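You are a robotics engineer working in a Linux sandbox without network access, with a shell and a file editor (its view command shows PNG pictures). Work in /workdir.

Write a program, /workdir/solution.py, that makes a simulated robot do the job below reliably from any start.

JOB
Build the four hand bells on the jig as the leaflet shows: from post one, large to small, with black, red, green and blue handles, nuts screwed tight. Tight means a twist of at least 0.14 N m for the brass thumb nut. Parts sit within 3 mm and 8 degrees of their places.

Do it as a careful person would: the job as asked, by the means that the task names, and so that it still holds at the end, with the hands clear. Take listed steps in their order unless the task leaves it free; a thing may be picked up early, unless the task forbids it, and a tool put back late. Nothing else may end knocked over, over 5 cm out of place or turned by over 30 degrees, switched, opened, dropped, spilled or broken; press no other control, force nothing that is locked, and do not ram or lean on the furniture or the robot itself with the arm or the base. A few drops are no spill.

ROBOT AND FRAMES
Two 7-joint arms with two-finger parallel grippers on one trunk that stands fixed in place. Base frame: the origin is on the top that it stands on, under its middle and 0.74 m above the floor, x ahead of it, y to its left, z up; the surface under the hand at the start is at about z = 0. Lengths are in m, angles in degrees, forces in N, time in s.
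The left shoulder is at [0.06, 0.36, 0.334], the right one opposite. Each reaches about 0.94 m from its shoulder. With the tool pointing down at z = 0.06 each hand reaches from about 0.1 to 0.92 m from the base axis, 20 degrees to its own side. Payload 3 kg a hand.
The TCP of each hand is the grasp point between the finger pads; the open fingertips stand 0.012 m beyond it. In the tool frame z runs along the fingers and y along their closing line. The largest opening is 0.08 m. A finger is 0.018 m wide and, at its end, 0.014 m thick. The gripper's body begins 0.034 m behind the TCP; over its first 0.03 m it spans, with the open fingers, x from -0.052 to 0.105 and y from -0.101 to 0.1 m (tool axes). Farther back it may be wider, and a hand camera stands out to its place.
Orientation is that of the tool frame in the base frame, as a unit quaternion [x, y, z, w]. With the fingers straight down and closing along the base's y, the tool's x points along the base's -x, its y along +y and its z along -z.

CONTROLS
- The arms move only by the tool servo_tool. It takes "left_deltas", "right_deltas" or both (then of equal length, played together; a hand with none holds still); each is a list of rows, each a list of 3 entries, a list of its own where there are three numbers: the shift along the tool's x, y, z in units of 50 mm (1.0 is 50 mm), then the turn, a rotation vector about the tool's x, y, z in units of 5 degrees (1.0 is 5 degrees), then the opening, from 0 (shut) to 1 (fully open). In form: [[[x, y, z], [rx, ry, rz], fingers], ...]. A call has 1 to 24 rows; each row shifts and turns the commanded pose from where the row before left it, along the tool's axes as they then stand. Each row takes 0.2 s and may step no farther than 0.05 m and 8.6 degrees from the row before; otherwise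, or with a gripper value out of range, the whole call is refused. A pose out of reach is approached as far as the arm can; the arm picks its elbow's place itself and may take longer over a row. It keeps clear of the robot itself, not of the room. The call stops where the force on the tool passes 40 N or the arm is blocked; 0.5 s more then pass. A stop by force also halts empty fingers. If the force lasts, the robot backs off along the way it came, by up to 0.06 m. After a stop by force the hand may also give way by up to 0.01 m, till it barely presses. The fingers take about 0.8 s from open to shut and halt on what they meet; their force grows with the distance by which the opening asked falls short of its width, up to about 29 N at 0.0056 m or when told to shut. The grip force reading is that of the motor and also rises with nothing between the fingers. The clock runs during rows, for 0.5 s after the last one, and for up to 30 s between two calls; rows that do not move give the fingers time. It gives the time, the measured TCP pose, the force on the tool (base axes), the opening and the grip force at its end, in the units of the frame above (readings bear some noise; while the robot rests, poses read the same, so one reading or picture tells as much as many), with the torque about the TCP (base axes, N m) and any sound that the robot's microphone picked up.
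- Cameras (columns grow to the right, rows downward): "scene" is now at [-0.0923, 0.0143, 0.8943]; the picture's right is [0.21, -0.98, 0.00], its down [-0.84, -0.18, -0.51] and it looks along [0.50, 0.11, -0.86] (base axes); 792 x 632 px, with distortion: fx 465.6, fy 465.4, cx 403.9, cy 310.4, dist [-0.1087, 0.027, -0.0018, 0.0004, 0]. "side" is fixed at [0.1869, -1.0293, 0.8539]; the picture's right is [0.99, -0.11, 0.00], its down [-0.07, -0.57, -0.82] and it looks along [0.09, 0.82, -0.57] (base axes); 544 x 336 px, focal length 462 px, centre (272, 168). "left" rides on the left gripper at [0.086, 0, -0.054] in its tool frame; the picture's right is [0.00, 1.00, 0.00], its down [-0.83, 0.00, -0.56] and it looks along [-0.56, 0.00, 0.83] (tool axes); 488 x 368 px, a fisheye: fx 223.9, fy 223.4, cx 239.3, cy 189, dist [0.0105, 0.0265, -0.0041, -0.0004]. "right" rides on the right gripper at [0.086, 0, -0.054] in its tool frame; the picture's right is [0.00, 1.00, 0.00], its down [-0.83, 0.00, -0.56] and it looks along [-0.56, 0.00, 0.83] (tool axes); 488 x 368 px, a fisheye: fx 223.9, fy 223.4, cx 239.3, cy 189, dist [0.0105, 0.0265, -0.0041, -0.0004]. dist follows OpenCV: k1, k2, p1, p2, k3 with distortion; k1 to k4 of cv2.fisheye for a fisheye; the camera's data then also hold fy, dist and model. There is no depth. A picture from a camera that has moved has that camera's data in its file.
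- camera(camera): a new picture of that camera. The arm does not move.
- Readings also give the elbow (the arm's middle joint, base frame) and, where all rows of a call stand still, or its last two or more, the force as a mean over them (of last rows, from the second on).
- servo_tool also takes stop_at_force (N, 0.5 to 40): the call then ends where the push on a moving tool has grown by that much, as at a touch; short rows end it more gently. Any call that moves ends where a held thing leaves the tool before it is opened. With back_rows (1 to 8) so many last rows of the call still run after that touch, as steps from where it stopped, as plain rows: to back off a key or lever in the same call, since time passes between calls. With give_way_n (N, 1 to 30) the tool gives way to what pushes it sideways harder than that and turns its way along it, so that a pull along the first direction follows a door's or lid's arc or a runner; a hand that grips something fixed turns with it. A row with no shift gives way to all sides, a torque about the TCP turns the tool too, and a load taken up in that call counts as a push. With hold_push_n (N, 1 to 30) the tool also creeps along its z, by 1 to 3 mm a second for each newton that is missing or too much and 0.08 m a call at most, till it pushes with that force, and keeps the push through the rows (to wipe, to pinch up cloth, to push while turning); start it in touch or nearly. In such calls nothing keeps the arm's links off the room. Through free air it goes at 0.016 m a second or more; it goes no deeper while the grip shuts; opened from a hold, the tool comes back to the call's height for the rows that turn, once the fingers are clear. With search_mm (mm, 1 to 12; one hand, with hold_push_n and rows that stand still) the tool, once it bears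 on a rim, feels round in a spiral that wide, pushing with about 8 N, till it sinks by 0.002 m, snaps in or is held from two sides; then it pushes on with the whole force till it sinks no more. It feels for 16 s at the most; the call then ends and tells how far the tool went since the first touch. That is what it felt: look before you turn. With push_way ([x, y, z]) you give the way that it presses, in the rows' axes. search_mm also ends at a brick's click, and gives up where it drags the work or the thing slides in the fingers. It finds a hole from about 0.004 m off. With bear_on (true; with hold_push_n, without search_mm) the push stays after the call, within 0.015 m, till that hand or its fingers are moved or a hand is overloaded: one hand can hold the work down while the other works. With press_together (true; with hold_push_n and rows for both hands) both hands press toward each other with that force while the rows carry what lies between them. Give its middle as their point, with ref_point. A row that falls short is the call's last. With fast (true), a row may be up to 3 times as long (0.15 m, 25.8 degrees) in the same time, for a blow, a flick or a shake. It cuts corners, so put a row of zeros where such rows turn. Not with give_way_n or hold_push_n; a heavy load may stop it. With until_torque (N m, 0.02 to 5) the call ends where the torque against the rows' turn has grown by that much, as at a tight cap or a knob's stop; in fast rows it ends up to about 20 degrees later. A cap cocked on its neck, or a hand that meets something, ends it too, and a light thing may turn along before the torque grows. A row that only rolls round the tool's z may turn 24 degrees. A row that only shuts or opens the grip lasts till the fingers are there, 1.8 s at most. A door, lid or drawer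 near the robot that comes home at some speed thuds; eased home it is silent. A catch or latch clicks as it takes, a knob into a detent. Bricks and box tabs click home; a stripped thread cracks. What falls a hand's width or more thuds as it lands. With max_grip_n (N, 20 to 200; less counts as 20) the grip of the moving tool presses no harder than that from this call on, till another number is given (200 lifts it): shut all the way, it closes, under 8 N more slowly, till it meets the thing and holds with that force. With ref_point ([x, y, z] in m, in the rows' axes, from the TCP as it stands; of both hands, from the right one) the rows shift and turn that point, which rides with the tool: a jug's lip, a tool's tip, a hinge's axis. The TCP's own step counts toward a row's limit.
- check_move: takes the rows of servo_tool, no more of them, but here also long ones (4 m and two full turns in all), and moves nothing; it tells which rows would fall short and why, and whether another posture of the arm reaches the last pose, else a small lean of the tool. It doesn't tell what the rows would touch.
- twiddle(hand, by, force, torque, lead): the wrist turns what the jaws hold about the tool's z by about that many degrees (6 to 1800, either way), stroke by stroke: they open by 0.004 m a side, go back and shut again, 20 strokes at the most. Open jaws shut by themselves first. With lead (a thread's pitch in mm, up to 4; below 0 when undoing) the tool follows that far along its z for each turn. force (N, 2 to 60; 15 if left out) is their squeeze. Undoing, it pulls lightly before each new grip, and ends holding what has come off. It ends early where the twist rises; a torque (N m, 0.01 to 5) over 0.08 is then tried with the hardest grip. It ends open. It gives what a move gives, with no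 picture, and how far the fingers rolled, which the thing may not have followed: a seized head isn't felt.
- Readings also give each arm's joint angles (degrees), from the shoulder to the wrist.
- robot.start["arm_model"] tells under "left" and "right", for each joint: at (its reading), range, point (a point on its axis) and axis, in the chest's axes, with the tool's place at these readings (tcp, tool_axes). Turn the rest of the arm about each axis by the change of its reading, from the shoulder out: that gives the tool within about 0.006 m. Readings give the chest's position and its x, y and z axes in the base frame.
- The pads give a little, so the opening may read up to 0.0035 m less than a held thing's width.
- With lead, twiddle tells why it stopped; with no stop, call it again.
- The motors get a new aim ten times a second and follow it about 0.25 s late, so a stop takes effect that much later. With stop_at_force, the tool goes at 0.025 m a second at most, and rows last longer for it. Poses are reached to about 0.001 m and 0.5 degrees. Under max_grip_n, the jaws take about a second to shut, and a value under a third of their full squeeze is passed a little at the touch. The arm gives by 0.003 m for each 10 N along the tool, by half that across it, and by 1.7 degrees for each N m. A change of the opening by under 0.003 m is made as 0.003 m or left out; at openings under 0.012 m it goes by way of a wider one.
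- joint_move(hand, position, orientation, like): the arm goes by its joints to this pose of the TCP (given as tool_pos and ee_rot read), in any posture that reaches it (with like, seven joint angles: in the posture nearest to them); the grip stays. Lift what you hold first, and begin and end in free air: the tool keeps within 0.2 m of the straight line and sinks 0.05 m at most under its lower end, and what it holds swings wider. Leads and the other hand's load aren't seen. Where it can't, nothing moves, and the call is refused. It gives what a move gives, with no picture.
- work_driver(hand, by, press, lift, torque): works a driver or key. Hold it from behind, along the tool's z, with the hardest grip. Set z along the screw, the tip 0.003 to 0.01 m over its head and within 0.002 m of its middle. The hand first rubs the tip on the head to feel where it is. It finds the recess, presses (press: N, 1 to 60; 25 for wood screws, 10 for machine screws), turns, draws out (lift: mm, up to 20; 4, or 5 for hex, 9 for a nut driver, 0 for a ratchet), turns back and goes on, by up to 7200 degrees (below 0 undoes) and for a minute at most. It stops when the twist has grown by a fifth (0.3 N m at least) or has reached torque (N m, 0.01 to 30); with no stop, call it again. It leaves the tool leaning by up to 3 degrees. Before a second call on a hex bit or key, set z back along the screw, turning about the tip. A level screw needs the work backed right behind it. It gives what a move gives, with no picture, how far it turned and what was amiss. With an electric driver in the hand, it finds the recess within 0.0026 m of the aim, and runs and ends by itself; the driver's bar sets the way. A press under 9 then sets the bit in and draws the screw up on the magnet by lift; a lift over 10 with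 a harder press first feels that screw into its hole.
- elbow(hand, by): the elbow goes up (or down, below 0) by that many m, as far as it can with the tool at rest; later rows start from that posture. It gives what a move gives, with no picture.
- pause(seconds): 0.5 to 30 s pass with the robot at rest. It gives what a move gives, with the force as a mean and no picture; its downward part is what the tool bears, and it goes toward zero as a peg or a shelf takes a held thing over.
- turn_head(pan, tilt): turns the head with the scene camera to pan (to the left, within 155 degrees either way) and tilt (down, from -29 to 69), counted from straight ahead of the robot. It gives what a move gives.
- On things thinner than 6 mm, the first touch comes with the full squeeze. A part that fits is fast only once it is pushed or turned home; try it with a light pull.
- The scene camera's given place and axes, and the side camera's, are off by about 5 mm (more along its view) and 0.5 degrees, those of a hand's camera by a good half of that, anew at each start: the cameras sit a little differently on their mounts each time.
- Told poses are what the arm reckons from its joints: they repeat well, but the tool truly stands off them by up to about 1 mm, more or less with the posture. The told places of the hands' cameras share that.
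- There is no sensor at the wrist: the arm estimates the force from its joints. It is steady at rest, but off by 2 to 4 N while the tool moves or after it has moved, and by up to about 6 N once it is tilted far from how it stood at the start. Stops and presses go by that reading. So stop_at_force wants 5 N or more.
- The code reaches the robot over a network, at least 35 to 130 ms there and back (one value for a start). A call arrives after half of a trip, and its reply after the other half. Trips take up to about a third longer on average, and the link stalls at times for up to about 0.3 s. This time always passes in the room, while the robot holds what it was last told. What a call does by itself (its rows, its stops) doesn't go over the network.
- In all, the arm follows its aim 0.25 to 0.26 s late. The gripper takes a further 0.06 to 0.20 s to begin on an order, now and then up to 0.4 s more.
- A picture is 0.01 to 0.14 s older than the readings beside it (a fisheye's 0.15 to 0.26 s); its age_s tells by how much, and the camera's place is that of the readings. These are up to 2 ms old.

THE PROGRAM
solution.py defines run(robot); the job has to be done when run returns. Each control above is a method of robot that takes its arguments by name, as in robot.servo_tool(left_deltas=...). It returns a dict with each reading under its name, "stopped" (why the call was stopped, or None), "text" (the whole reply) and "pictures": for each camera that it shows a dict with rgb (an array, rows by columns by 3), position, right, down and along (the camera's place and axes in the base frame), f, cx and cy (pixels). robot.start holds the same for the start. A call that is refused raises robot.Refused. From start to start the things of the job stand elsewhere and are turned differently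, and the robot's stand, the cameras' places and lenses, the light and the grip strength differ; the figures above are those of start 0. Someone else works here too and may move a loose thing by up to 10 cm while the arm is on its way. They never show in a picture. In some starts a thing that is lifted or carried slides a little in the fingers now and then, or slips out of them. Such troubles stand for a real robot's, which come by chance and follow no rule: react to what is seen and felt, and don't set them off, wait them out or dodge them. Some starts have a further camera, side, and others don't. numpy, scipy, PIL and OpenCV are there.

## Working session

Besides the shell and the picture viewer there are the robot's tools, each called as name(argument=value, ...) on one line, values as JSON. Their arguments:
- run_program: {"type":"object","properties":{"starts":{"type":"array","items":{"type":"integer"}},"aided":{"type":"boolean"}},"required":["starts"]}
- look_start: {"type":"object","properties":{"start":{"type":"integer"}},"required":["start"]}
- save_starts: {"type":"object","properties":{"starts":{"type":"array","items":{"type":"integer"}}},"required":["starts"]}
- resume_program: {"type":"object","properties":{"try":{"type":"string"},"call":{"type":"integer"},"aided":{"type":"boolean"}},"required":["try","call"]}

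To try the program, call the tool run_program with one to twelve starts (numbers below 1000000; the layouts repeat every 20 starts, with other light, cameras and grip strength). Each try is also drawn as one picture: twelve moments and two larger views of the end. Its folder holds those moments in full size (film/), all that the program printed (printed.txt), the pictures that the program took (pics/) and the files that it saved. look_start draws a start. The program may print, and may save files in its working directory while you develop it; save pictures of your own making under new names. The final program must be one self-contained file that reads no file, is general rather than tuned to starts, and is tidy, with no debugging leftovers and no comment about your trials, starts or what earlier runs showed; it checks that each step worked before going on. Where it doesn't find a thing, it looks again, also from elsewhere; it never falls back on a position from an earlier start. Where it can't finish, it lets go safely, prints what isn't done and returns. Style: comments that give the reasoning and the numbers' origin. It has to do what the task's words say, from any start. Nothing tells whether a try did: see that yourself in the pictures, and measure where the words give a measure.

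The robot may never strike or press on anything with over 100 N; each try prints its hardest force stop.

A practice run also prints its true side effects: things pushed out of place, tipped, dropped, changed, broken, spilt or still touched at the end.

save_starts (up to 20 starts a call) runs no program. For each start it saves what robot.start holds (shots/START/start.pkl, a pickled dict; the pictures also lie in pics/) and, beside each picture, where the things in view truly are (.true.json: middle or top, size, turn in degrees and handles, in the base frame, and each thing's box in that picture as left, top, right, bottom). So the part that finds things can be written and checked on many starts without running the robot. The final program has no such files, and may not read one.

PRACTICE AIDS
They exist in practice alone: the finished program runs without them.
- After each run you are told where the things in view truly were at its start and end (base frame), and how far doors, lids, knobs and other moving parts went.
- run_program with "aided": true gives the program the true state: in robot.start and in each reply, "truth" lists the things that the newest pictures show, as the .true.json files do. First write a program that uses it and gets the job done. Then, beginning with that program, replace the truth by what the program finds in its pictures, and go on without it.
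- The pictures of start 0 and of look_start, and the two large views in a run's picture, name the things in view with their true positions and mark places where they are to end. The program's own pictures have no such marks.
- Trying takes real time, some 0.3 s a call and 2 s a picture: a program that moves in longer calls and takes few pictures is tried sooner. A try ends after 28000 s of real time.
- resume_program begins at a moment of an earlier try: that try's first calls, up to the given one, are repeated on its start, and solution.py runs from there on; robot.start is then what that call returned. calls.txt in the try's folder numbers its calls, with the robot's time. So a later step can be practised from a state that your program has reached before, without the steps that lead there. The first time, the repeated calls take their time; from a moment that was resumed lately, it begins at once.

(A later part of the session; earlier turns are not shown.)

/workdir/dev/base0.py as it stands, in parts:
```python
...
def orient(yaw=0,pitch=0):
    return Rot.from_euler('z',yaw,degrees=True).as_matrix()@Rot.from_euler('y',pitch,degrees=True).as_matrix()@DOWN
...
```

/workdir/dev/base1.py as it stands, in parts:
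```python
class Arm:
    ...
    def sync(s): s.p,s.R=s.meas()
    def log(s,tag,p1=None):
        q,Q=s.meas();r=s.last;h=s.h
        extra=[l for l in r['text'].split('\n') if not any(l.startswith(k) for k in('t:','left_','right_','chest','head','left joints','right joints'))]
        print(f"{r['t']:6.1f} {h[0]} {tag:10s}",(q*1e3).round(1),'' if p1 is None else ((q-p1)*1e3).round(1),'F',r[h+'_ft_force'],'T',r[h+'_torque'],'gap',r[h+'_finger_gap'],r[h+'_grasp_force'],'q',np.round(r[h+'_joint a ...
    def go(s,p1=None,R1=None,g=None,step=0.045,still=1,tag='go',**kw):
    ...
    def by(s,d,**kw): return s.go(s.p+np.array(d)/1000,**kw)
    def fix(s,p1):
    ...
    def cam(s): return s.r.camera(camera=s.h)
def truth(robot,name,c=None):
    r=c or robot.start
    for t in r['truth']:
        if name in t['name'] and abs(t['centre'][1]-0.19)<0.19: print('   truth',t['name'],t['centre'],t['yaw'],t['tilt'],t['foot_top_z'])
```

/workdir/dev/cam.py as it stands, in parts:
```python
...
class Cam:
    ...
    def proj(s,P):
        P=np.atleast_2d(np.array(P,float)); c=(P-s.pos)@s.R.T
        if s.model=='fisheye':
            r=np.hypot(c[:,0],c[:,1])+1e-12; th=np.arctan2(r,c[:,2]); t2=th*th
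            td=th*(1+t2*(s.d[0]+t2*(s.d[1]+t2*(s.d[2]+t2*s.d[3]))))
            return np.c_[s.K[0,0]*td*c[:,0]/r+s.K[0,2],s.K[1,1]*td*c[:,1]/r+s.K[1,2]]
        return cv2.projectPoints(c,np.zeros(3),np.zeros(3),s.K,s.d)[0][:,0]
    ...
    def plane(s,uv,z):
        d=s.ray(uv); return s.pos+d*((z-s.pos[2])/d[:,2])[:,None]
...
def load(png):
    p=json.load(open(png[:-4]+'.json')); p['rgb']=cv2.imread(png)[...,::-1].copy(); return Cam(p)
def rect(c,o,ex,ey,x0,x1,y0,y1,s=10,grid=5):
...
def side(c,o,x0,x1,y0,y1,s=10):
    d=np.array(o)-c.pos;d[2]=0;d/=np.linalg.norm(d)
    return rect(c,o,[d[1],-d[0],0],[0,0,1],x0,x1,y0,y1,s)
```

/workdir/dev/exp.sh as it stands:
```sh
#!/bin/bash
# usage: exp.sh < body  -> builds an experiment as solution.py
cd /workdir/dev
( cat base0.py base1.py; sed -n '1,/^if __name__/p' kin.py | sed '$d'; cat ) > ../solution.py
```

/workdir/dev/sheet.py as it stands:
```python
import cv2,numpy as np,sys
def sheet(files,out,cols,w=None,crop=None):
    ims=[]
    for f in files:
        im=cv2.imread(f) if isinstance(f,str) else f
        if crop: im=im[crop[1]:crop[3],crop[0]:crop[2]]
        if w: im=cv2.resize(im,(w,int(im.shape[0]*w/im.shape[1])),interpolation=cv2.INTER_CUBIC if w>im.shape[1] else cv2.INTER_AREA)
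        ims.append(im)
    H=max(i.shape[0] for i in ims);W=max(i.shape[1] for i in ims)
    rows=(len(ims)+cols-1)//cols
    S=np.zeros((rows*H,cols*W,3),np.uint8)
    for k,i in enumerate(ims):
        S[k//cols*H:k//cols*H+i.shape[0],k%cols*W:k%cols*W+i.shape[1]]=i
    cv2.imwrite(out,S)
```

resume_program(try="006_start0", call=47, aided=true)

```text
start 0: the program ran to its end; ended at 130 s after 54 calls; force stops 0; side effects: none; picture: runs/007_start0/film.png
truly, at the start (base frame, m): hand bell jig middle [0.295, 0.19, 0.035], turned -90.0 degrees; clapper rod middle [0.43, 0.57, 0.078], turned -90.0 degrees; bell cup middle [0.35, 0.447, 0.031], turned 90.0 degrees; copper ferrule middle [0.301, -0.051, 0.011], turned -50.0 degrees; black bell handle middle [0.232, -0.25, 0.026], turned 118.0 degrees; clapper rod middle [0.43, 0.52, 0.078], turned -90.0 degrees; bell cup middle [0.28, 0.526, 0.029], turned 17.0 degrees; copper ferrule middle [0.355, -0.078, 0.011], turned -146.0 degrees; red bell handle middle [0.41, -0.063, 0.032], turned -92.0 degrees; clapper rod middle [0.43, 0.47, 0.078], turned -90.0 degrees; bell cup middle [0.35, 0.543, 0.027], turned 90.0 degrees; copper ferrule middle [0.305, -0.131, 0.011], turned -7.0 degrees; green bell handle middle [0.369, -0.211, 0.032], turned 7.0 degrees; clapper rod middle [0.43, 0.42, 0.078], turned -90.0 degrees; bell cup middle [0.235, 0.421, 0.025], turned 58.0 degrees; copper ferrule middle [0.204, -0.189, 0.005], turned -171.0 degrees
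truly, at the end (base frame, m): hand bell jig middle [0.295, 0.19, 0.035], turned -90.0 degrees; clapper rod middle [0.43, 0.57, 0.078], turned -90.0 degrees; bell cup middle [0.295, 0.073, 0.051], turned 90.0 degrees; copper ferrule middle [0.301, -0.051, 0.011], turned -50.0 degrees; black bell handle middle [0.232, -0.25, 0.026], turned 118.0 degrees; clapper rod middle [0.43, 0.52, 0.078], turned -90.0 degrees; bell cup middle [0.28, 0.526, 0.029], turned 17.0 degrees; copper ferrule middle [0.355, -0.078, 0.011], turned -146.0 degrees; red bell handle middle [0.41, -0.063, 0.032], turned -92.0 degrees; clapper rod middle [0.43, 0.47, 0.078], turned -90.0 degrees; bell cup middle [0.35, 0.543, 0.027], turned 90.0 degrees; copper ferrule middle [0.305, -0.131, 0.011], turned -7.0 degrees; green bell handle middle [0.369, -0.211, 0.032], turned 7.0 degrees; clapper rod middle [0.295, 0.073, 0.102], turned -90.0 degrees; bell cup middle [0.235, 0.421, 0.025], turned 58.0 degrees; copper ferrule middle [0.204, -0.189, 0.005], turned -171.0 degrees
.0005]']
   truth bell cup [0.299, 0.082, 0.126] 90.0 0 [0.102, 0.151]
 110.8 l go         [298.2  81.4 151.2] [-0.2 -0.7 -1.8] F [-1.3, 1.1, -1.2] T [-0.07, -0.02, -0.3] gap 0.0372 28.8 q [ 18 -12  34 162  14  29  40] 
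 111.8 l go         [292.1  73.1 150.5] [ 0.1  0.1 -2.5] F [1.6, 0.1, -1.4] T [0.09, 0.28, -0.17] gap 0.0372 29.5 q [ 19 -11  35 161  14  29  41] 
 113.3 l ins -3 0   [291.9  73.  131.3] [-0.1  0.  -1.7] F [-1.6, 1.5, -0.1] T [0.03, -0.06, -0.04] gap 0.0372 28.6 q [ 17  -7  36 162  10  24  44] 
 114.2 l go         [292.1  72.3 151.1] [ 0.1 -0.7 -1.9] F [1.4, 1.6, -1.9] T [-0.05, 0.27, -0.25] gap 0.0372 29.1 q [ 19 -11  35 161  14  29  41] 
 115.2 l go         [295.5  70.4 153.2] [0.5 0.4 0.2] F [0.4, 2.5, -0.2] T [-0.24, 0.16, -0.19] gap 0.0372 28.8 q [ 18 -11  35 161  14  29  41] 
 116.8 l fix        [294.1  70.2 152.8] [-0.9  0.2 -0.2] F [0.3, 1.2, 0.1] T [0.0, -0.01, 0.03] gap 0.0372 28.7 q [ 19 -11  35 161  14  29  42] 
 118.3 l fix        [295.4  69.6 152.8] [ 0.4 -0.4 -0.2] F [-0.1, 1.9, 0.7] T [-0.12, -0.03, 0.04] gap 0.0372 28.7 q [ 18 -11  35 160  13  29  42] 
 119.9 l ins 0 -3   [295.4  69.9 132.5] [ 0.4 -0.1 -0.5] F [-0.6, 1.6, 0.5] T [-0.14, -0.06, -0.01] gap 0.0372 28.7 q [ 17  -6  36 161  10  25  44] 
 120.8 l go         [295.3  70.3 152.7] [ 0.3  0.3 -0.3] F [0.6, 2.2, 1.6] T [-0.08, 0.08, -0.26] gap 0.0372 28.6 q [ 18 -11  35 161  13  29  42] 
 121.8 l go         [295.4  73.  153.4] [0.4 0.  0.4] F [1.7, 0.6, 0.4] T [-0.03, 0.12, -0.16] gap 0.0372 28.9 q [ 18 -11  35 161  14  29  41] 
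 123.3 l fix        [295.   73.1 153. ] [0.  0.1 0. ] F [-1.1, 1.2, -0.6] T [-0.04, -0.09, -0.06] gap 0.0372 29.1 q [ 19 -11  35 161  14  29  41] 
 126.4 l final      [295.2  72.8 113.4] [ 0.2 -0.2  5.4] F [-0.1, 0.7, 1.2] T [0.03, 0.12, -0.01] gap 0.0372 29.1 q [ 15  -2  37 161   4  20  48] ['stopped in row 12 (left hand): TOUCH']
 127.3 l go         [294.9  73.  115.1] [-0.3  0.2 -0.3] F [-0.3, 0.7, -1.5] T [0.07, 0.1, -0.14] gap 0.0372 28.7 q [ 15  -2  37 161   5  21  47] 
   truth bell cup [0.295, 0.073, 0.095] 90.0 0 [0.071, 0.12]
 128.3 l go         [295.   73.  115.1] [-0.2  0.2 -0.3] F [-0.1, 0.9, -0.3] T [0.04, 0.12, -0.14] gap 0.0562 0.0 q [ 15  -2  37 161   5  21  47] 
   truth bell cup [0.295, 0.073, 0.051] 90.0 0 [0.026, 0.075]
 129.6 l go         [294.1  72.7 194.7] [-1.1 -0.1 -0.7] F [0.4, 0.5, 0.6] T [0.12, 0.11, -0.19] gap 0.0562 0.1 q [ 20 -20  33 160  18  38  38] 
   truth bell cup [0.295, 0.073, 0.051] 90.0 0 [0.026, 0.075]
```

```bash
cd /workdir; ls runs; cut -c1-330 runs/007*/printed.txt | grep -v ' go \| fix ' | head -40
```

```text
002_start0
003_start12
004_start12
005_start0
006_start0
007_start0
  69.6 l ins 0 0    [294.3  72.8 133.5] [-0.7 -0.2  0.5] F [1.0, 1.5, 0.4] T [-0.11, 0.15, 0.07] gap 0.0372 29.0 q [ 17  -7  36 161  10  25  43] 
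  76.3 l ins 0 1    [294.8  73.8 132.7] [-0.2 -0.2 -0.3] F [-0.2, 1.6, 0.7] T [-0.09, -0.05, 0.17] gap 0.0372 29.2 q [ 17  -7  36 162  10  25  43] 
  82.8 l ins 0 2    [294.8  75.2 132.6] [-0.2  0.2 -0.4] F [0.3, 1.5, 1.2] T [-0.05, 0.13, 0.11] gap 0.0372 29.0 q [ 17  -7  36 162  11  25  43] 
  89.4 l ins 0 3    [295.3  75.8 132.5] [ 0.3 -0.2 -0.5] F [0.2, 2.3, 0.5] T [-0.15, 0.01, 0.11] gap 0.0372 28.2 q [ 17  -7  36 162  11  25  43] 
  92.6 l ins 0 4.5  [295.9  77.5 145.8] [ 0.9  0.  12.8] F [-0.6, 1.7, 0.5] T [-0.13, 0.02, -0.02] gap 0.0372 29.3 q [ 18 -10  35 162  13  28  41] ['stopped in row 4 (left hand): TOUCH']
   truth bell cup [0.296, 0.077, 0.126] 90.0 0 [0.101, 0.15]
 109.8 l search     [298.4  82.1 146.1]  F [-0.3, -0.3, 6.0] T [-0.09, 0.12, -0.2] gap 0.0372 28.6 q [ 18 -11  34 162  14  28  40] ['the left tool went since the first touch: [0.0027, 0.0049, 0.0005]']
   truth bell cup [0.299, 0.082, 0.126] 90.0 0 [0.102, 0.151]
 113.3 l ins -3 0   [291.9  73.  131.3] [-0.1  0.  -1.7] F [-1.6, 1.5, -0.1] T [0.03, -0.06, -0.04] gap 0.0372 28.6 q [ 17  -7  36 162  10  24  44] 
 119.9 l ins 0 -3   [295.4  69.9 132.5] [ 0.4 -0.1 -0.5] F [-0.6, 1.6, 0.5] T [-0.14, -0.06, -0.01] gap 0.0372 28.7 q [ 17  -6  36 161  10  25  44] 
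 126.4 l final      [295.2  72.8 113.4] [ 0.2 -0.2  5.4] F [-0.1, 0.7, 1.2] T [0.03, 0.12, -0.01] gap 0.0372 29.1 q [ 15  -2  37 161   4  20  48] ['stopped in row 12 (left hand): TOUCH']
   truth bell cup [0.295, 0.073, 0.095] 90.0 0 [0.071, 0.12]
   truth bell cup [0.295, 0.073, 0.051] 90.0 0 [0.026, 0.075]
   truth bell cup [0.295, 0.073, 0.051] 90.0 0 [0.026, 0.075]
```

```bash
cd /workdir/dev; tail -2 ../runs/007_start0/calls.txt; python3 - <<'E'
from cam import *
from sheet import *
from scipy.optimize import least_squares
from scipy.spatial.transform import Rotation as Rot
d='../runs/002_start0/pics/'
C=[load(d+x+'_right.png') for x in('021','023','026')]
# hand-picked centres of top faces, 2x-scaled sheet coordinates
obs=[(0,(623,214),(.301,-.051,.016)),(0,(481,214),(.305,-.131,.016)),(0,(567,297),(.355,-.078,.016)),(0,(591,413),(.41,-.063,.058)),(0,(334,351),(.369,-.211,.058)),(0,(370,33),(.204,-.189,.01)),(0,(228,100),(.232,-.25,.052)),
(1,(1660-976,372),(.301,-.051,.016)),(1,(1451-976,377),(.305,-.131,.016)),(1,(1570-976,473),(.355,-.078,.016)),(1,(1594-976,614),(.41,-.063,.058)),(1,(1263-976,90),(.204,-.189,.01)),(1,(1040-976,238),(.232,-.25,.052)),
(2,(478,1197-736),(.301,-.051,.016)),(2,(224,1194-736),(.305,-.131,.016)),(2,(403,1300-736),(.355,-.078,.016))]
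import copy
def adj(c,x):
    c=copy.copy(c);c.pos=c.pos+c.R.T@x[:3];c.R=Rot.from_rotvec(x[3:]).as_matrix()@c.R;return c
f=lambda x:np.concatenate([adj(C[i],x).proj(P)[0]-(np.array(u)/2-0.25) for i,u,P in obs])
s=least_squares(f,np.zeros(6));print(s.x[:3]*1e3,np.degrees(s.x[3:]),np.abs(s.fun).max())
D=[adj(c,s.x) for c in C]
print('upright nut',D[0].plane([549/2,134/2],0.018),D[1].plane([(1561-976)/2,261/2],0.018))
print('lying',D[0].plane([[464/2,300/2],[675/2,113/2],[261/2,180/2]],0.017),'blue',D[0].plane([352/2,274/2],0.058))
n=D[1].plane([(1561-976)/2,261/2],0.018)[0]
ims=[side(D[2],[n[0],n[1],0],-20,20,-10,50,10),side(D[2],[.355,-.078,0],-20,20,-10,50,10),
 rect(D[2],[.245,-.022,.017],[0,1,0],[-1,0,0],-25,25,-30,30,10),rect(D[1],[.353,-.135,.017],[0,1,0],[-1,0,0],-25,25,-30,30,10),side(D[1],[.41,-.063,0],-15,15,-5,70,8)]
S=np.zeros((600,sum(i.shape[1] for i in ims),3),np.uint8);x=0
for i in ims:S[:i.shape[0],x:x+i.shape[1]]=i[:600];x+=i.shape[1]
cv2.imwrite('a.png',S)
E
```

```text
100 129.6 s camera
101 129.7 s camera
[-2.13817723 -1.69311793 -4.22699642] [ 1.73104552 -0.31390352  0.7279776 ] 2.794063179845466
upright nut [[ 0.2581467 -0.0969399  0.018    ]] [[ 0.25878499 -0.09778326  0.018     ]]
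lying [[ 0.35690044 -0.14038337  0.017     ]
 [ 0.23896136 -0.02924738  0.017     ]
 [ 0.27837242 -0.25585053  0.017     ]] blue [[ 0.32274125 -0.1943218   0.058     ]]
```

View /workdir/dev/a.png

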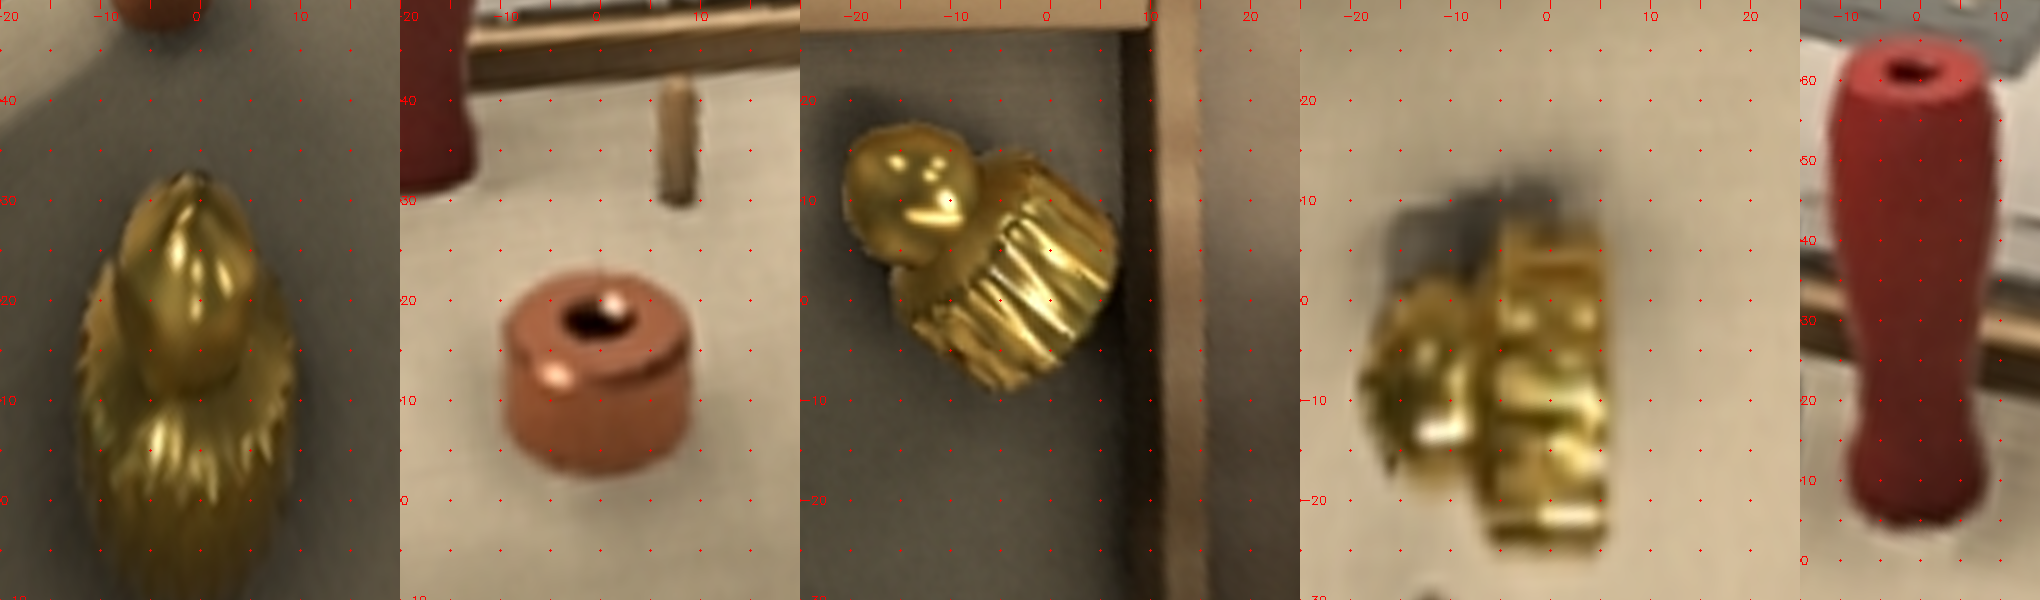

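```bash
cd /workdir/dev; ./exp.sh <<'E'
def run(robot):
    L=Arm(robot,'left');H=Arm(robot,'right')
    # pictures of the left hand
    L.go([0.295,0.09,0.175]);H.go([0.295,-0.13,0.20],orient(90,-50));H.cam()
    L.go(None,orient(-90));H.cam();L.go(None,orient(-180));H.cam()
    L.go([0.40,0.2,0.25],orient(-90));L.go([0.42,0.45,0.25],orient(0))
    H.go([0.305,-0.131,0.2],orient(0));H.go([0.305,-0.131,0.1],orient(-90),g=0.4);H.cam()
    H.go([0.305,-0.131,0.0195],step=0.02);H.fix([0.305,-0.131,0.0195]);H.cam();H.go(g=0,still=0);H.cam()
    H.go([0.305,-0.131,0.19]);H.go([0.295,0.073,0.19],orient(0));H.go([0.295,0.073,0.166]);H.cam()
    def trial(z,offs,dz):
        for dx,dy in offs:
            p=np.array([0.295+dx/1e3,0.073+dy/1e3,z])
            H.go(p);H.fix(p)
            H.by([0,0,-dz],stop_at_force=5,step=0.004,still=0,tag=f'ins {dx} {dy}')
            H.go([*H.p[:2],z])
    trial(0.164,((0,0),(0,1.5),(0,2.5),(0,3.5),(2.5,0),(-2.5,0),(0,-2.5)),16);H.cam()
    p=np.array([0.295,0.073,0.164]);H.go(p);H.fix(p)
    H.by([0,0,-48],stop_at_force=5,step=0.008,still=0,tag='final');H.cam()
    H.go(g=0.35,still=0);truth(robot,'ferr',H.cam());H.by([0,0,80]);H.cam()
    H.go([0.41,-0.063,0.2]);H.go([0.41,-0.063,0.09],g=0.4);H.cam();H.go([0.41,-0.063,0.046]);H.fix([0.41,-0.063,0.046]);H.go(g=0,still=0)
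    H.go([0.41,-0.063,0.21]);H.go([0.295,0.073,0.21]);H.cam()
    trial(0.191,((0,0),(0,1.5),(0,2.5),(0,3.5),(2.5,0),(-2.5,0),(0,-2.5)),16);H.cam()
    p=np.array([0.295,0.073,0.191]);H.go(p);H.fix(p)
    H.by([0,0,-72],stop_at_force=5,step=0.008,still=0,tag='final');H.cam()
    H.go(g=0.35,still=0);truth(robot,'red',H.cam());H.by([0,0,60]);H.cam()
    n=np.array([0.259,-0.0975,0.0195])
    H.go([0.295,0.073,0.21]);H.go([*n[:2],0.21]);H.go([*n[:2],0.07],orient(0),g=0.4);H.cam();H.go(n);H.go(g=0,still=0);H.cam();H.go(g=0.4,still=0);H.by([0,0,45]);H.go(None,orient(-90));H.cam()
    H.go(n);H.go(g=0,still=0);H.cam();H.go([*n[:2],0.19]);H.go([0.295,0.073,0.19],orient(0));H.go([0.295,0.073,0.167]);H.fix([0.295,0.073,0.167]);H.cam()
E
```

```text
(no output)
```

resume_program(try="007_start0", call=101, aided=true)

```text
start 0: the program ran to its end; ended at 278 s after 126 calls; force stops 0; side effects: hand nut1 is still touched; picture: runs/008_start0/film.png
truly, at the start (base frame, m): hand bell jig middle [0.295, 0.19, 0.035], turned -90.0 degrees; clapper rod middle [0.43, 0.57, 0.078], turned -90.0 degrees; bell cup middle [0.35, 0.447, 0.031], turned 90.0 degrees; copper ferrule middle [0.301, -0.051, 0.011], turned -50.0 degrees; black bell handle middle [0.232, -0.25, 0.026], turned 118.0 degrees; clapper rod middle [0.43, 0.52, 0.078], turned -90.0 degrees; bell cup middle [0.28, 0.526, 0.029], turned 17.0 degrees; copper ferrule middle [0.355, -0.078, 0.011], turned -146.0 degrees; red bell handle middle [0.41, -0.063, 0.032], turned -92.0 degrees; clapper rod middle [0.43, 0.47, 0.078], turned -90.0 degrees; bell cup middle [0.35, 0.543, 0.027], turned 90.0 degrees; copper ferrule middle [0.305, -0.131, 0.011], turned -7.0 degrees; green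 bell handle middle [0.369, -0.211, 0.032], turned 7.0 degrees; clapper rod middle [0.43, 0.42, 0.078], turned -90.0 degrees; bell cup middle [0.235, 0.421, 0.025], turned 58.0 degrees; copper ferrule middle [0.204, -0.189, 0.005], turned -171.0 degrees
truly, at the end (base frame, m): hand bell jig middle [0.295, 0.19, 0.035], turned -90.0 degrees; clapper rod middle [0.43, 0.57, 0.078], turned -90.0 degrees; bell cup middle [0.295, 0.073, 0.051], turned 90.0 degrees; copper ferrule middle [0.301, -0.051, 0.011], turned -50.0 degrees; black bell handle middle [0.232, -0.25, 0.026], turned 118.0 degrees; clapper rod middle [0.43, 0.52, 0.078], turned -90.0 degrees; bell cup middle [0.28, 0.526, 0.029], turned 17.0 degrees; copper ferrule middle [0.355, -0.078, 0.011], turned -146.0 degrees; red bell handle middle [0.295, 0.072, 0.111], turned -90.0 degrees; clapper rod middle [0.43, 0.47, 0.078], turned -90.0 degrees; bell cup middle [0.35, 0.543, 0.027], turned 90.0 degrees; copper ferrule middle [0.295, 0.073, 0.08], turned 90.0 degrees; green bell handle middle [0.369, -0.211, 0.032], turned 7.0 degrees; clapper rod middle [0.295, 0.073, 0.102], turned -90.0 degrees; bell cup middle [0.235, 0.421, 0.025], turned 58.0 degrees; copper ferrule middle [0.204, -0.189, 0.005], turned -171.0 degrees
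ap 0.0203 29.4 q [-49 -33 113 135  48  42  28] ['stopped in row 9 (right hand): TOUCH']
 255.8 r go         [294.6  72.5 123.7] [-0.1 -0.7 -0.1] F [0.8, 0.2, 0.5] T [-0.02, 0.1, 0.08] gap 0.0283 0.1 q [-49 -33 113 136  48  42  28] 
   truth red bell handle [0.295, 0.072, 0.111] -90.0 0 [0.085, 0.137]
 256.9 r go         [295.   72.2 183.4] [ 0.3 -1.  -0.4] F [-0.3, -0.1, 0.5] T [0.04, -0.04, 0.03] gap 0.0283 0.1 q [-37 -28  99 136  40  47  33] 
 257.9 r go         [295.   72.1 210. ] [ 0.  -0.9  0. ] F [0.2, 1.2, -0.9] T [-0.06, 0.01, -0.07] gap 0.0283 0.1 q [-32 -28  92 135  37  50  35] 
 259.5 r go         [258.6 -98.8 210. ] [-0.4 -1.3  0. ] F [1.0, 1.0, -0.2] T [-0.04, 0.11, 0.16] gap 0.0283 0.0 q [  3 -44  56 163  45  55  20] 
 261.3 r go         [258.7 -98.   70.3] [-0.3 -0.5  0.3] F [1.0, 0.4, 0.2] T [-0.06, 0.13, 0.16] gap 0.0323 0.1 q [-51 -12 117 164  49  15  18] 
 262.5 r go         [258.5 -98.   19.6] [-0.5 -0.5  0.1] F [-0.2, 1.2, 0.0] T [-0.1, -0.07, 0.28] gap 0.0323 0.1 q [-70 -26 140 156  79  16  -5] 
 263.6 r go         [258.5 -98.1  19.5] [-0.5 -0.6  0. ] F [-0.2, 1.2, -0.1] T [-0.09, -0.06, 0.28] gap 0.0201 29.1 q [-70 -26 140 156  79  16  -5] 
 264.6 r go         [258.5 -98.1  19.5] [-0.5 -0.6  0. ] F [-0.3, 1.2, -0.1] T [-0.1, -0.06, 0.27] gap 0.0321 0.0 q [-70 -26 140 156  79  16  -5] 
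 265.7 r go         [258.7 -98.3  64.8] [-0.3 -0.8  0.3] F [0.8, 1.4, -0.9] T [-0.1, 0.03, 0.05] gap 0.0321 0.0 q [-54 -14 121 163  54  16  14] 
 268.6 r go         [259.2 -98.6  64.8] [ 0.2 -1.1  0.3] F [1.0, 0.4, 0.4] T [-0.15, 0.16, -0.09] gap 0.0321 0.0 q [-40 -26 110 161  70  26  94] 
 269.6 r go         [258.8 -98.5  19.6] [-0.2 -1.   0.1] F [0.7, 1.6, -0.4] T [-0.25, 0.21, 0.08] gap 0.0321 0.1 q [-52 -36 125 156  88  28  82] 
 270.6 r go         [258.7 -98.5  19.4] [-0.3 -1.  -0.1] F [0.5, 1.6, -0.5] T [-0.25, 0.19, 0.08] gap 0.0196 29.1 q [-52 -36 126 156  88  28  82] 
 272.3 r go         [258.7 -98.3 190.3] [-0.3 -0.8  0.3] F [0.8, 0.3, -0.7] T [0.15, 0.12, -0.1] gap 0.0196 28.8 q [ -3 -46  65 164  53  55 105] 
 275.2 r go         [294.6  72.9 190.1] [-0.4 -0.1  0.1] F [0.4, -0.3, -1.3] T [-0.05, -0.08, 0.12] gap 0.0196 29.2 q [-41 -15 103 137  22  42  46] 
 276.2 r go         [294.7  72.3 167.4] [-0.3 -0.7  0.4] F [0.8, -0.8, 0.0] T [0.03, 0.03, 0.14] gap 0.0196 28.9 q [-48 -18 110 137  28  40  42] 
 277.8 r fix        [295.1  72.8 166.6] [ 0.1 -0.2 -0.4] F [0.3, 0.9, -0.5] T [-0.07, 0.03, 0.1] gap 0.0196 29.8 q [-48 -18 111 137  28  40  42]
```

```bash
cd /workdir; cut -c1-230 runs/008*/printed.txt | grep -v ' go \| fix ' | head -40; tail -1 runs/008*/calls.txt; cd dev; python3 -c "
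from sheet import *
import glob
f=sorted(glob.glob('../runs/008_start0/pics/*right.png'));print([x[-13:-10] for x in f])
sheet(f[-22:],'a.png',5,w=400)
"
```

```text
 164.3 r ins 0 0    [295.6  73.3 147. ] [ 0.6  0.3 -1. ] F [0.3, -0.4, 0.0] T [0.1, 0.02, 0.21] gap 0.0177 28.6 q [-43 -34 106 135  49  46  28] 
 170.9 r ins 0 1.5  [295.4  74.5 150.5] [0.4 0.  2.5] F [0.3, 1.0, 0.8] T [-0.16, -0.02, 0.04] gap 0.0177 29.1 q [-42 -34 105 135  48  47  28] ['stopped in row 4 (right hand): TOUCH']
 177.0 r ins 0 2.5  [294.9  75.8 160.3] [-0.1  0.3 12.3] F [-0.7, 0.0, 0.2] T [-0.02, -0.1, -0.06] gap 0.0177 29.5 q [-41 -34 103 135  47  48  29] ['stopped in row 3 (right hand): TOUCH']
 181.7 r ins 0 3.5  [294.7  76.8 160.2] [-0.3  0.3 12.2] F [0.3, 0.3, 0.6] T [-0.03, 0.04, 0.09] gap 0.0177 28.6 q [-41 -34 104 135  47  48  29] ['stopped in row 3 (right hand): TOUCH']
 184.7 r ins 2.5 0  [297.7  73.5 160. ] [ 0.2  0.5 12. ] F [0.7, 0.2, 0.6] T [-0.11, 0.05, -0.04] gap 0.0177 28.6 q [-41 -33 103 135  47  48  29] ['stopped in row 3 (right hand): TOUCH']
 190.9 r ins -2.5 0 [293.4  72.8 160. ] [ 0.9 -0.2 12. ] F [1.2, 0.8, 0.1] T [-0.13, 0.04, 0.07] gap 0.0177 28.6 q [-40 -33 103 135  47  47  29] ['stopped in row 3 (right hand): TOUCH']
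 197.0 r ins 0 -2.5 [295.1  70.5 159.9] [ 0.1  0.  11.9] F [1.1, -0.2, 1.0] T [-0.02, 0.17, 0.01] gap 0.0177 29.0 q [-40 -33 103 136  46  47  29] ['stopped in row 3 (right hand): TOUCH']
 203.0 r final      [295.4  73.2 116.4] [0.4 0.2 0.4] F [0.1, 0.2, 0.3] T [0.0, 0.13, 0.16] gap 0.0177 28.8 q [-48 -36 113 135  52  44  26] 
   truth copper ferrule [0.295, 0.073, 0.08] 90.0 0 [0.075, 0.085]
 218.9 r ins 0 0    [295.5  73.  174.8] [ 0.5  0.  -0.2] F [0.5, 0.2, 0.2] T [0.02, 0.07, 0.11] gap 0.0203 28.6 q [-39 -30 101 136  42  47  32] 
 225.7 r ins 0 1.5  [295.4  74.5 176.5] [0.4 0.  1.5] F [0.3, -0.8, 0.1] T [0.06, 0.21, 0.12] gap 0.0203 28.7 q [-39 -30 101 135  42  47  32] ['stopped in row 5 (right hand): TOUCH']
 228.9 r ins 0 2.5  [295.   76.  186.2] [ 0.   0.5 11.2] F [0.9, 1.1, 1.0] T [-0.13, 0.21, 0.08] gap 0.0203 29.0 q [-37 -29  99 135  40  48  33] ['stopped in row 3 (right hand): TOUCH']
 233.5 r ins 0 3.5  [294.9  77.  186.4] [-0.1  0.5 11.4] F [-0.2, 0.4, 0.5] T [-0.1, 0.06, 0.05] gap 0.0203 28.8 q [-37 -29  99 135  40  48  33] ['stopped in row 3 (right hand): TOUCH']
 238.2 r ins 2.5 0  [297.8  73.  186.2] [ 0.3  0.  11.2] F [0.8, 0.5, 0.9] T [-0.05, 0.18, 0.01] gap 0.0203 29.0 q [-37 -29  98 135  40  48  33] ['stopped in row 3 (right hand): TOUCH']
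 244.5 r ins -2.5 0 [293.1  73.3 186.3] [ 0.6  0.3 11.3] F [1.0, 0.9, 0.4] T [-0.08, 0.1, 0.04] gap 0.0203 28.4 q [-36 -29  98 136  40  48  33] ['stopped in row 4 (right hand): TOUCH']
 247.6 r ins 0 -2.5 [294.9  69.6 186.2] [-0.1 -0.9 11.2] F [0.1, 0.3, -0.1] T [-0.06, -0.02, 0.05] gap 0.0203 29.7 q [-36 -28  98 136  40  48  33] ['stopped in row 3 (right hand): TOUCH']
 254.8 r final      [294.7  73.2 123.8] [-0.3  0.2  4.8] F [0.4, 0.4, 1.5] T [-0.01, 0.07, 0.12] gap 0.0203 29.4 q [-49 -33 113 135  48  42  28] ['stopped in row 9 (right hand): TOUCH']
   truth red bell handle [0.295, 0.072, 0.111] -90.0 0 [0.085, 0.137]
227 277.8 s camera
['123', '127', '129', '132', '138', '140', '142', '147', '184', '188', '190', '192', '196', '202', '234', '238', '240', '242', '247', '250', '254', '257', '263']
```

View /workdir/dev/a.png

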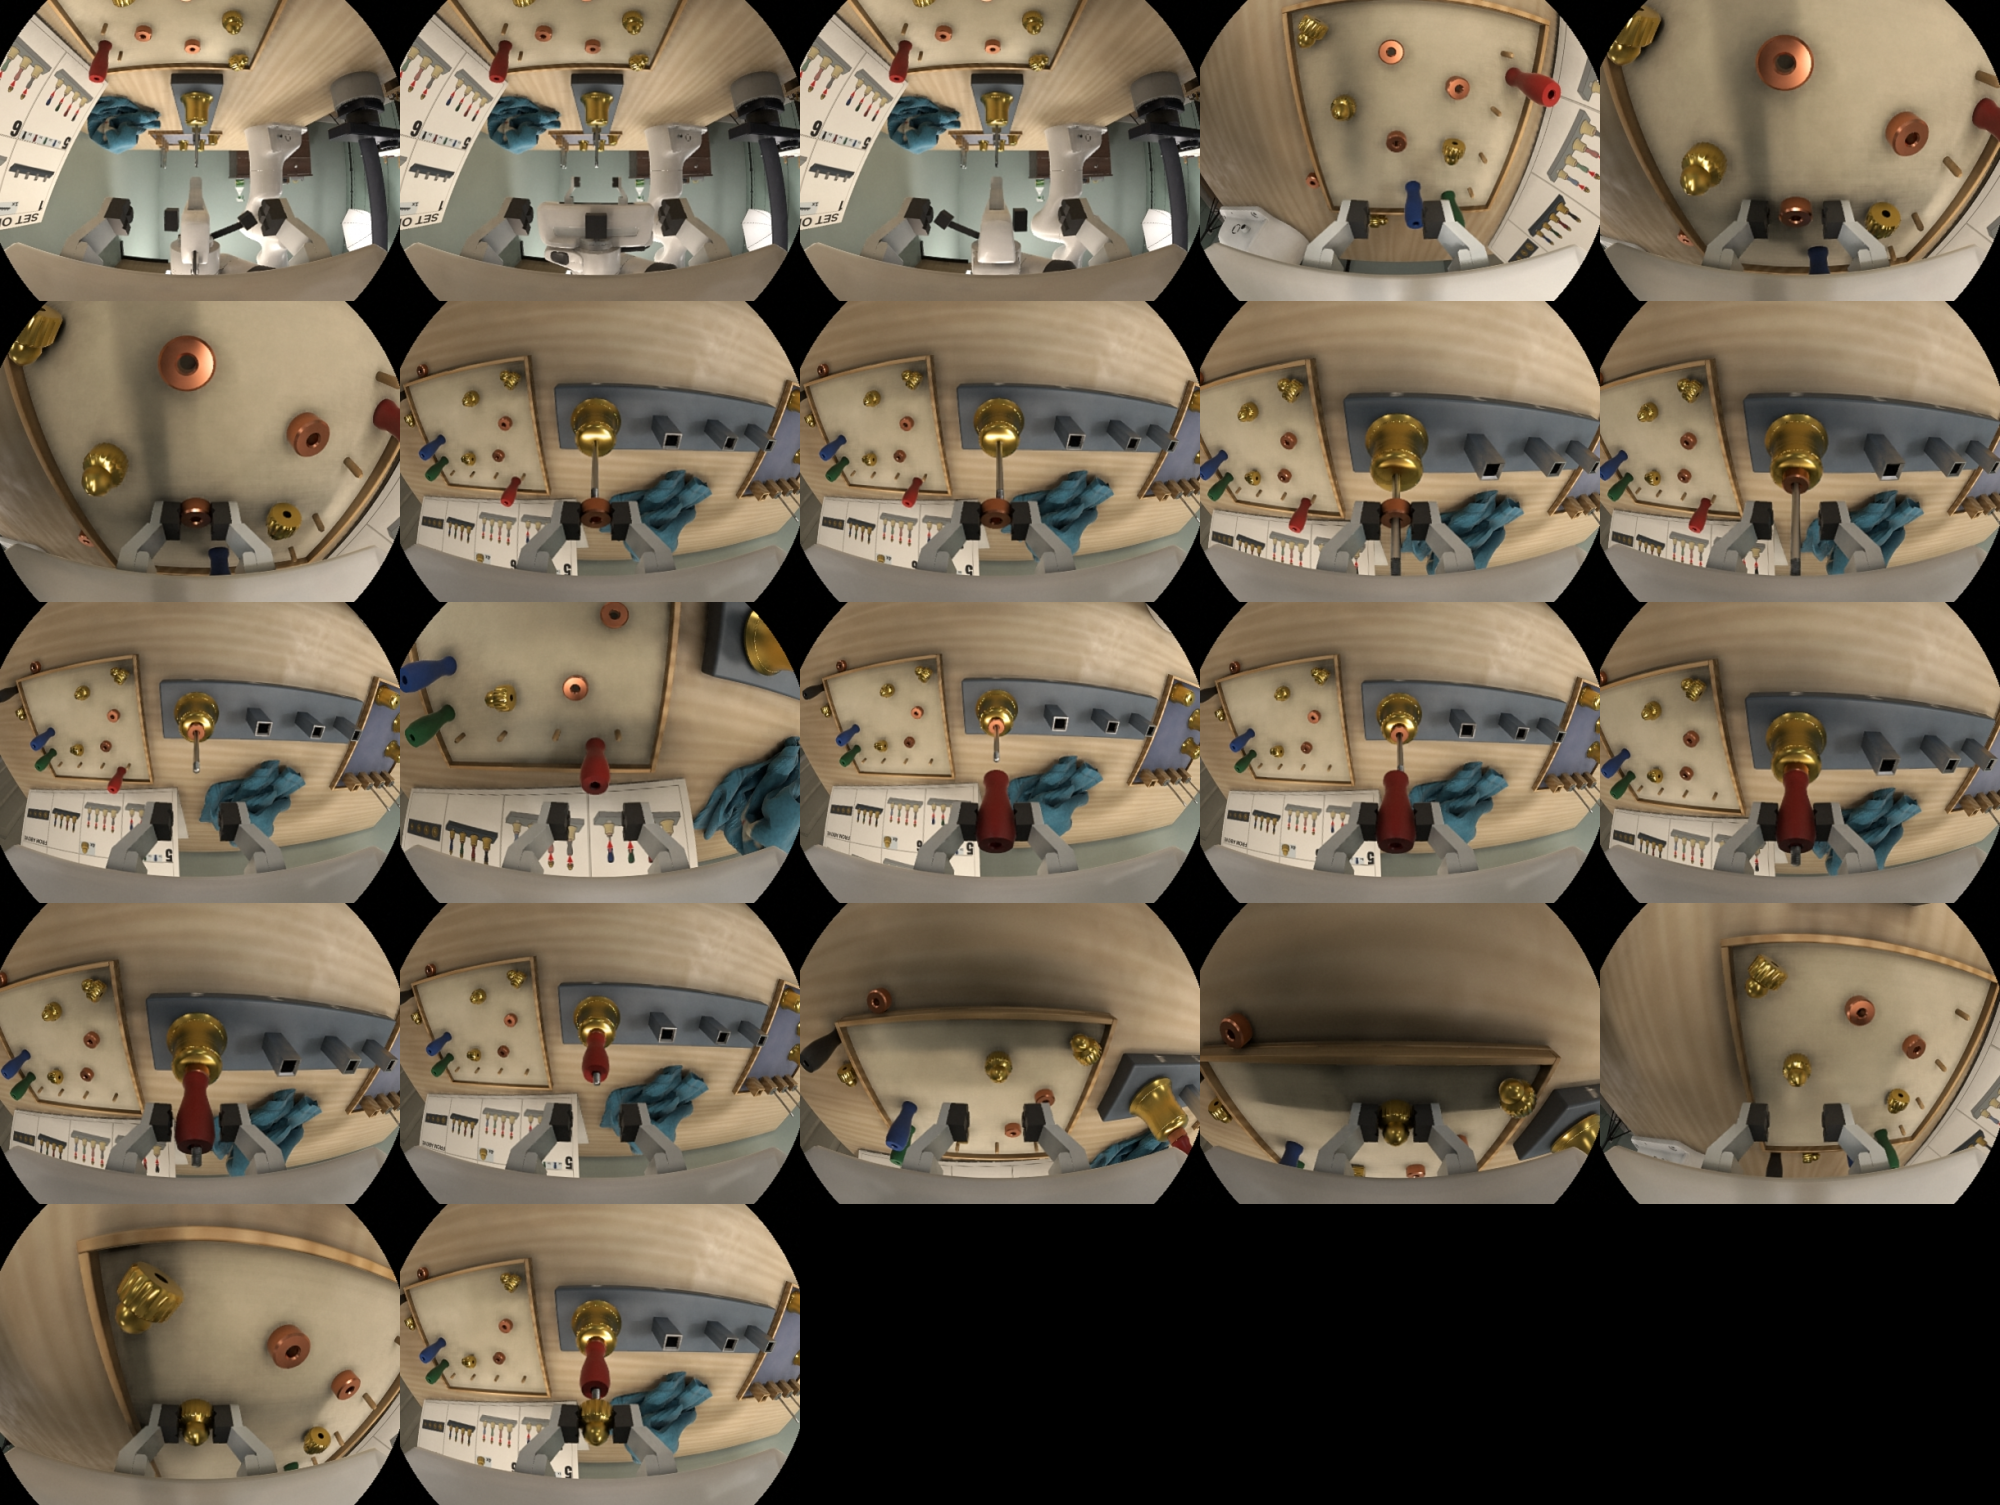

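```bash
cd /workdir; ls . dev runs; cd dev; python3 - <<'E'
from cam import *
from sheet import *
d='../runs/008_start0/pics/'
ims=[]
for n in ('123','127'):
    c=load(d+n+'_right.png')
    ims.append(rect(c,[.295,.09,.175],[1,0,0],[0,0,1],-120,120,-20,130,4,grid=10))
sheet(ims,'a.png',2)
E
```

```text
.:
dev
pics
runs
shots
solution.py
start0

dev:
a.png
b.png
base0.py
base1.py
cam.py
exp.sh
kin.py
sheet.py

runs:
002_start0
003_start12
004_start12
005_start0
006_start0
007_start0
008_start0
```

View /workdir/dev/a.png

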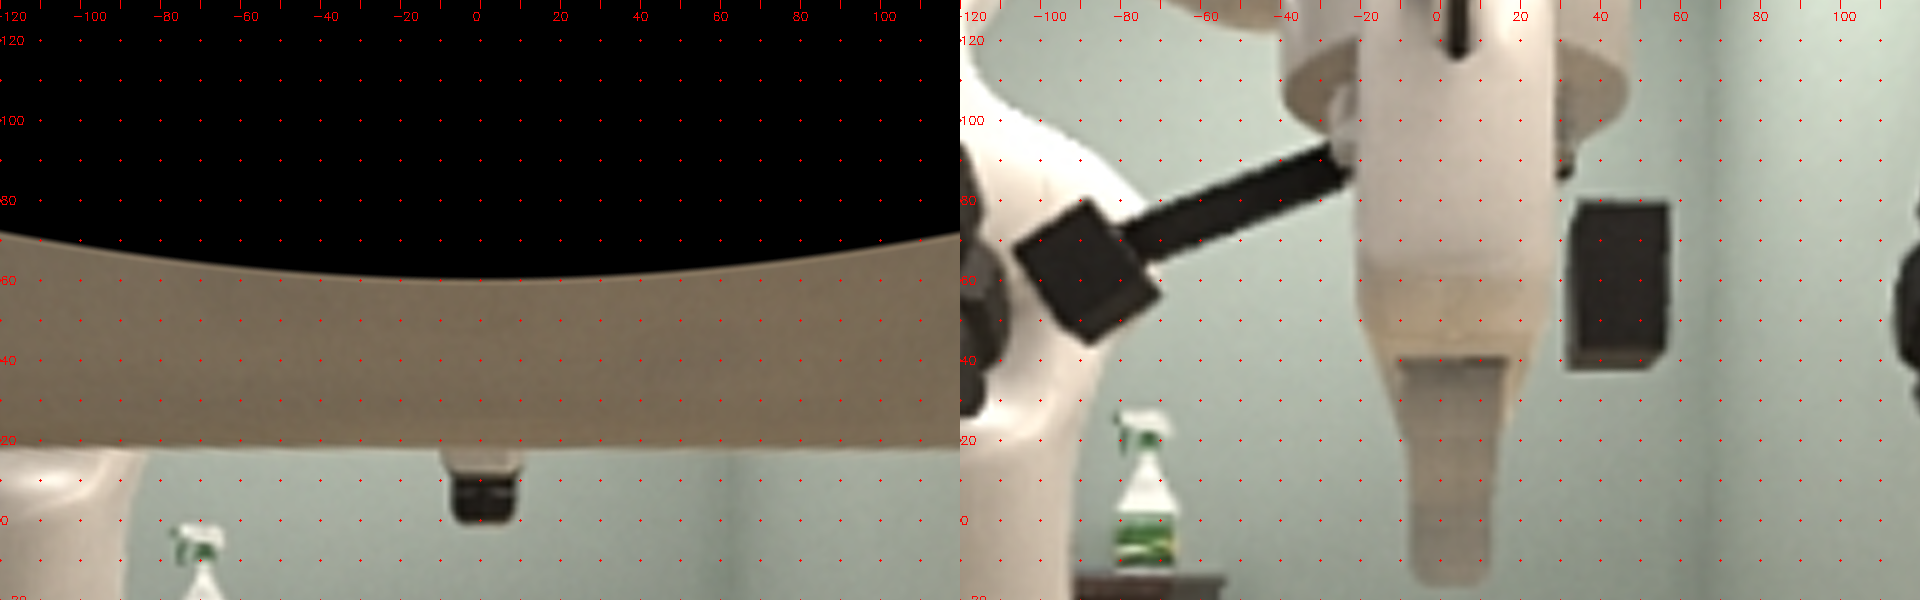

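```bash
cd /workdir/dev; python3 - <<'E'
from cam import *
from sheet import *
d='../runs/008_start0/pics/'
c=load(d+'129_right.png');a=rect(c,[.295,.09-0.04,.175],[1,0,0],[0,0,1],-120,120,-20,150,3,grid=10)
c=load(d+'132_right.png');b=rect(c,[.295,.09,.175],[1,0,0],[0,0,1],-120,120,-20,150,3,grid=10)
sheet([a,b],'a.png',2)
E
./exp.sh <<'E'
def run(robot):
    H=Arm(robot,'right')
    for dx,dy in((2,0),(0,1.2),(0,0)):
        p=np.array([0.295+dx/1e3,0.073+dy/1e3,0.164])
        H.go(p);H.fix(p)
        H.by([0,0,-16],stop_at_force=5,step=0.004,still=0,tag=f'ins {dx} {dy}');H.cam()
        if dx or dy: H.go([*H.p[:2],0.164])
    H.go(g=0.4,still=0);H.cam();H.by([0,0,30]);H.cam();H.by([0,0,-30]);H.cam()
    for i in range(4):
        H.last=robot.twiddle(hand='right',by=720,lead=0.8,torque=0.2);H.sync();H.log('twiddle');print(H.last['text'][-700:]);H.cam()
E
```

```text
(no output)
```

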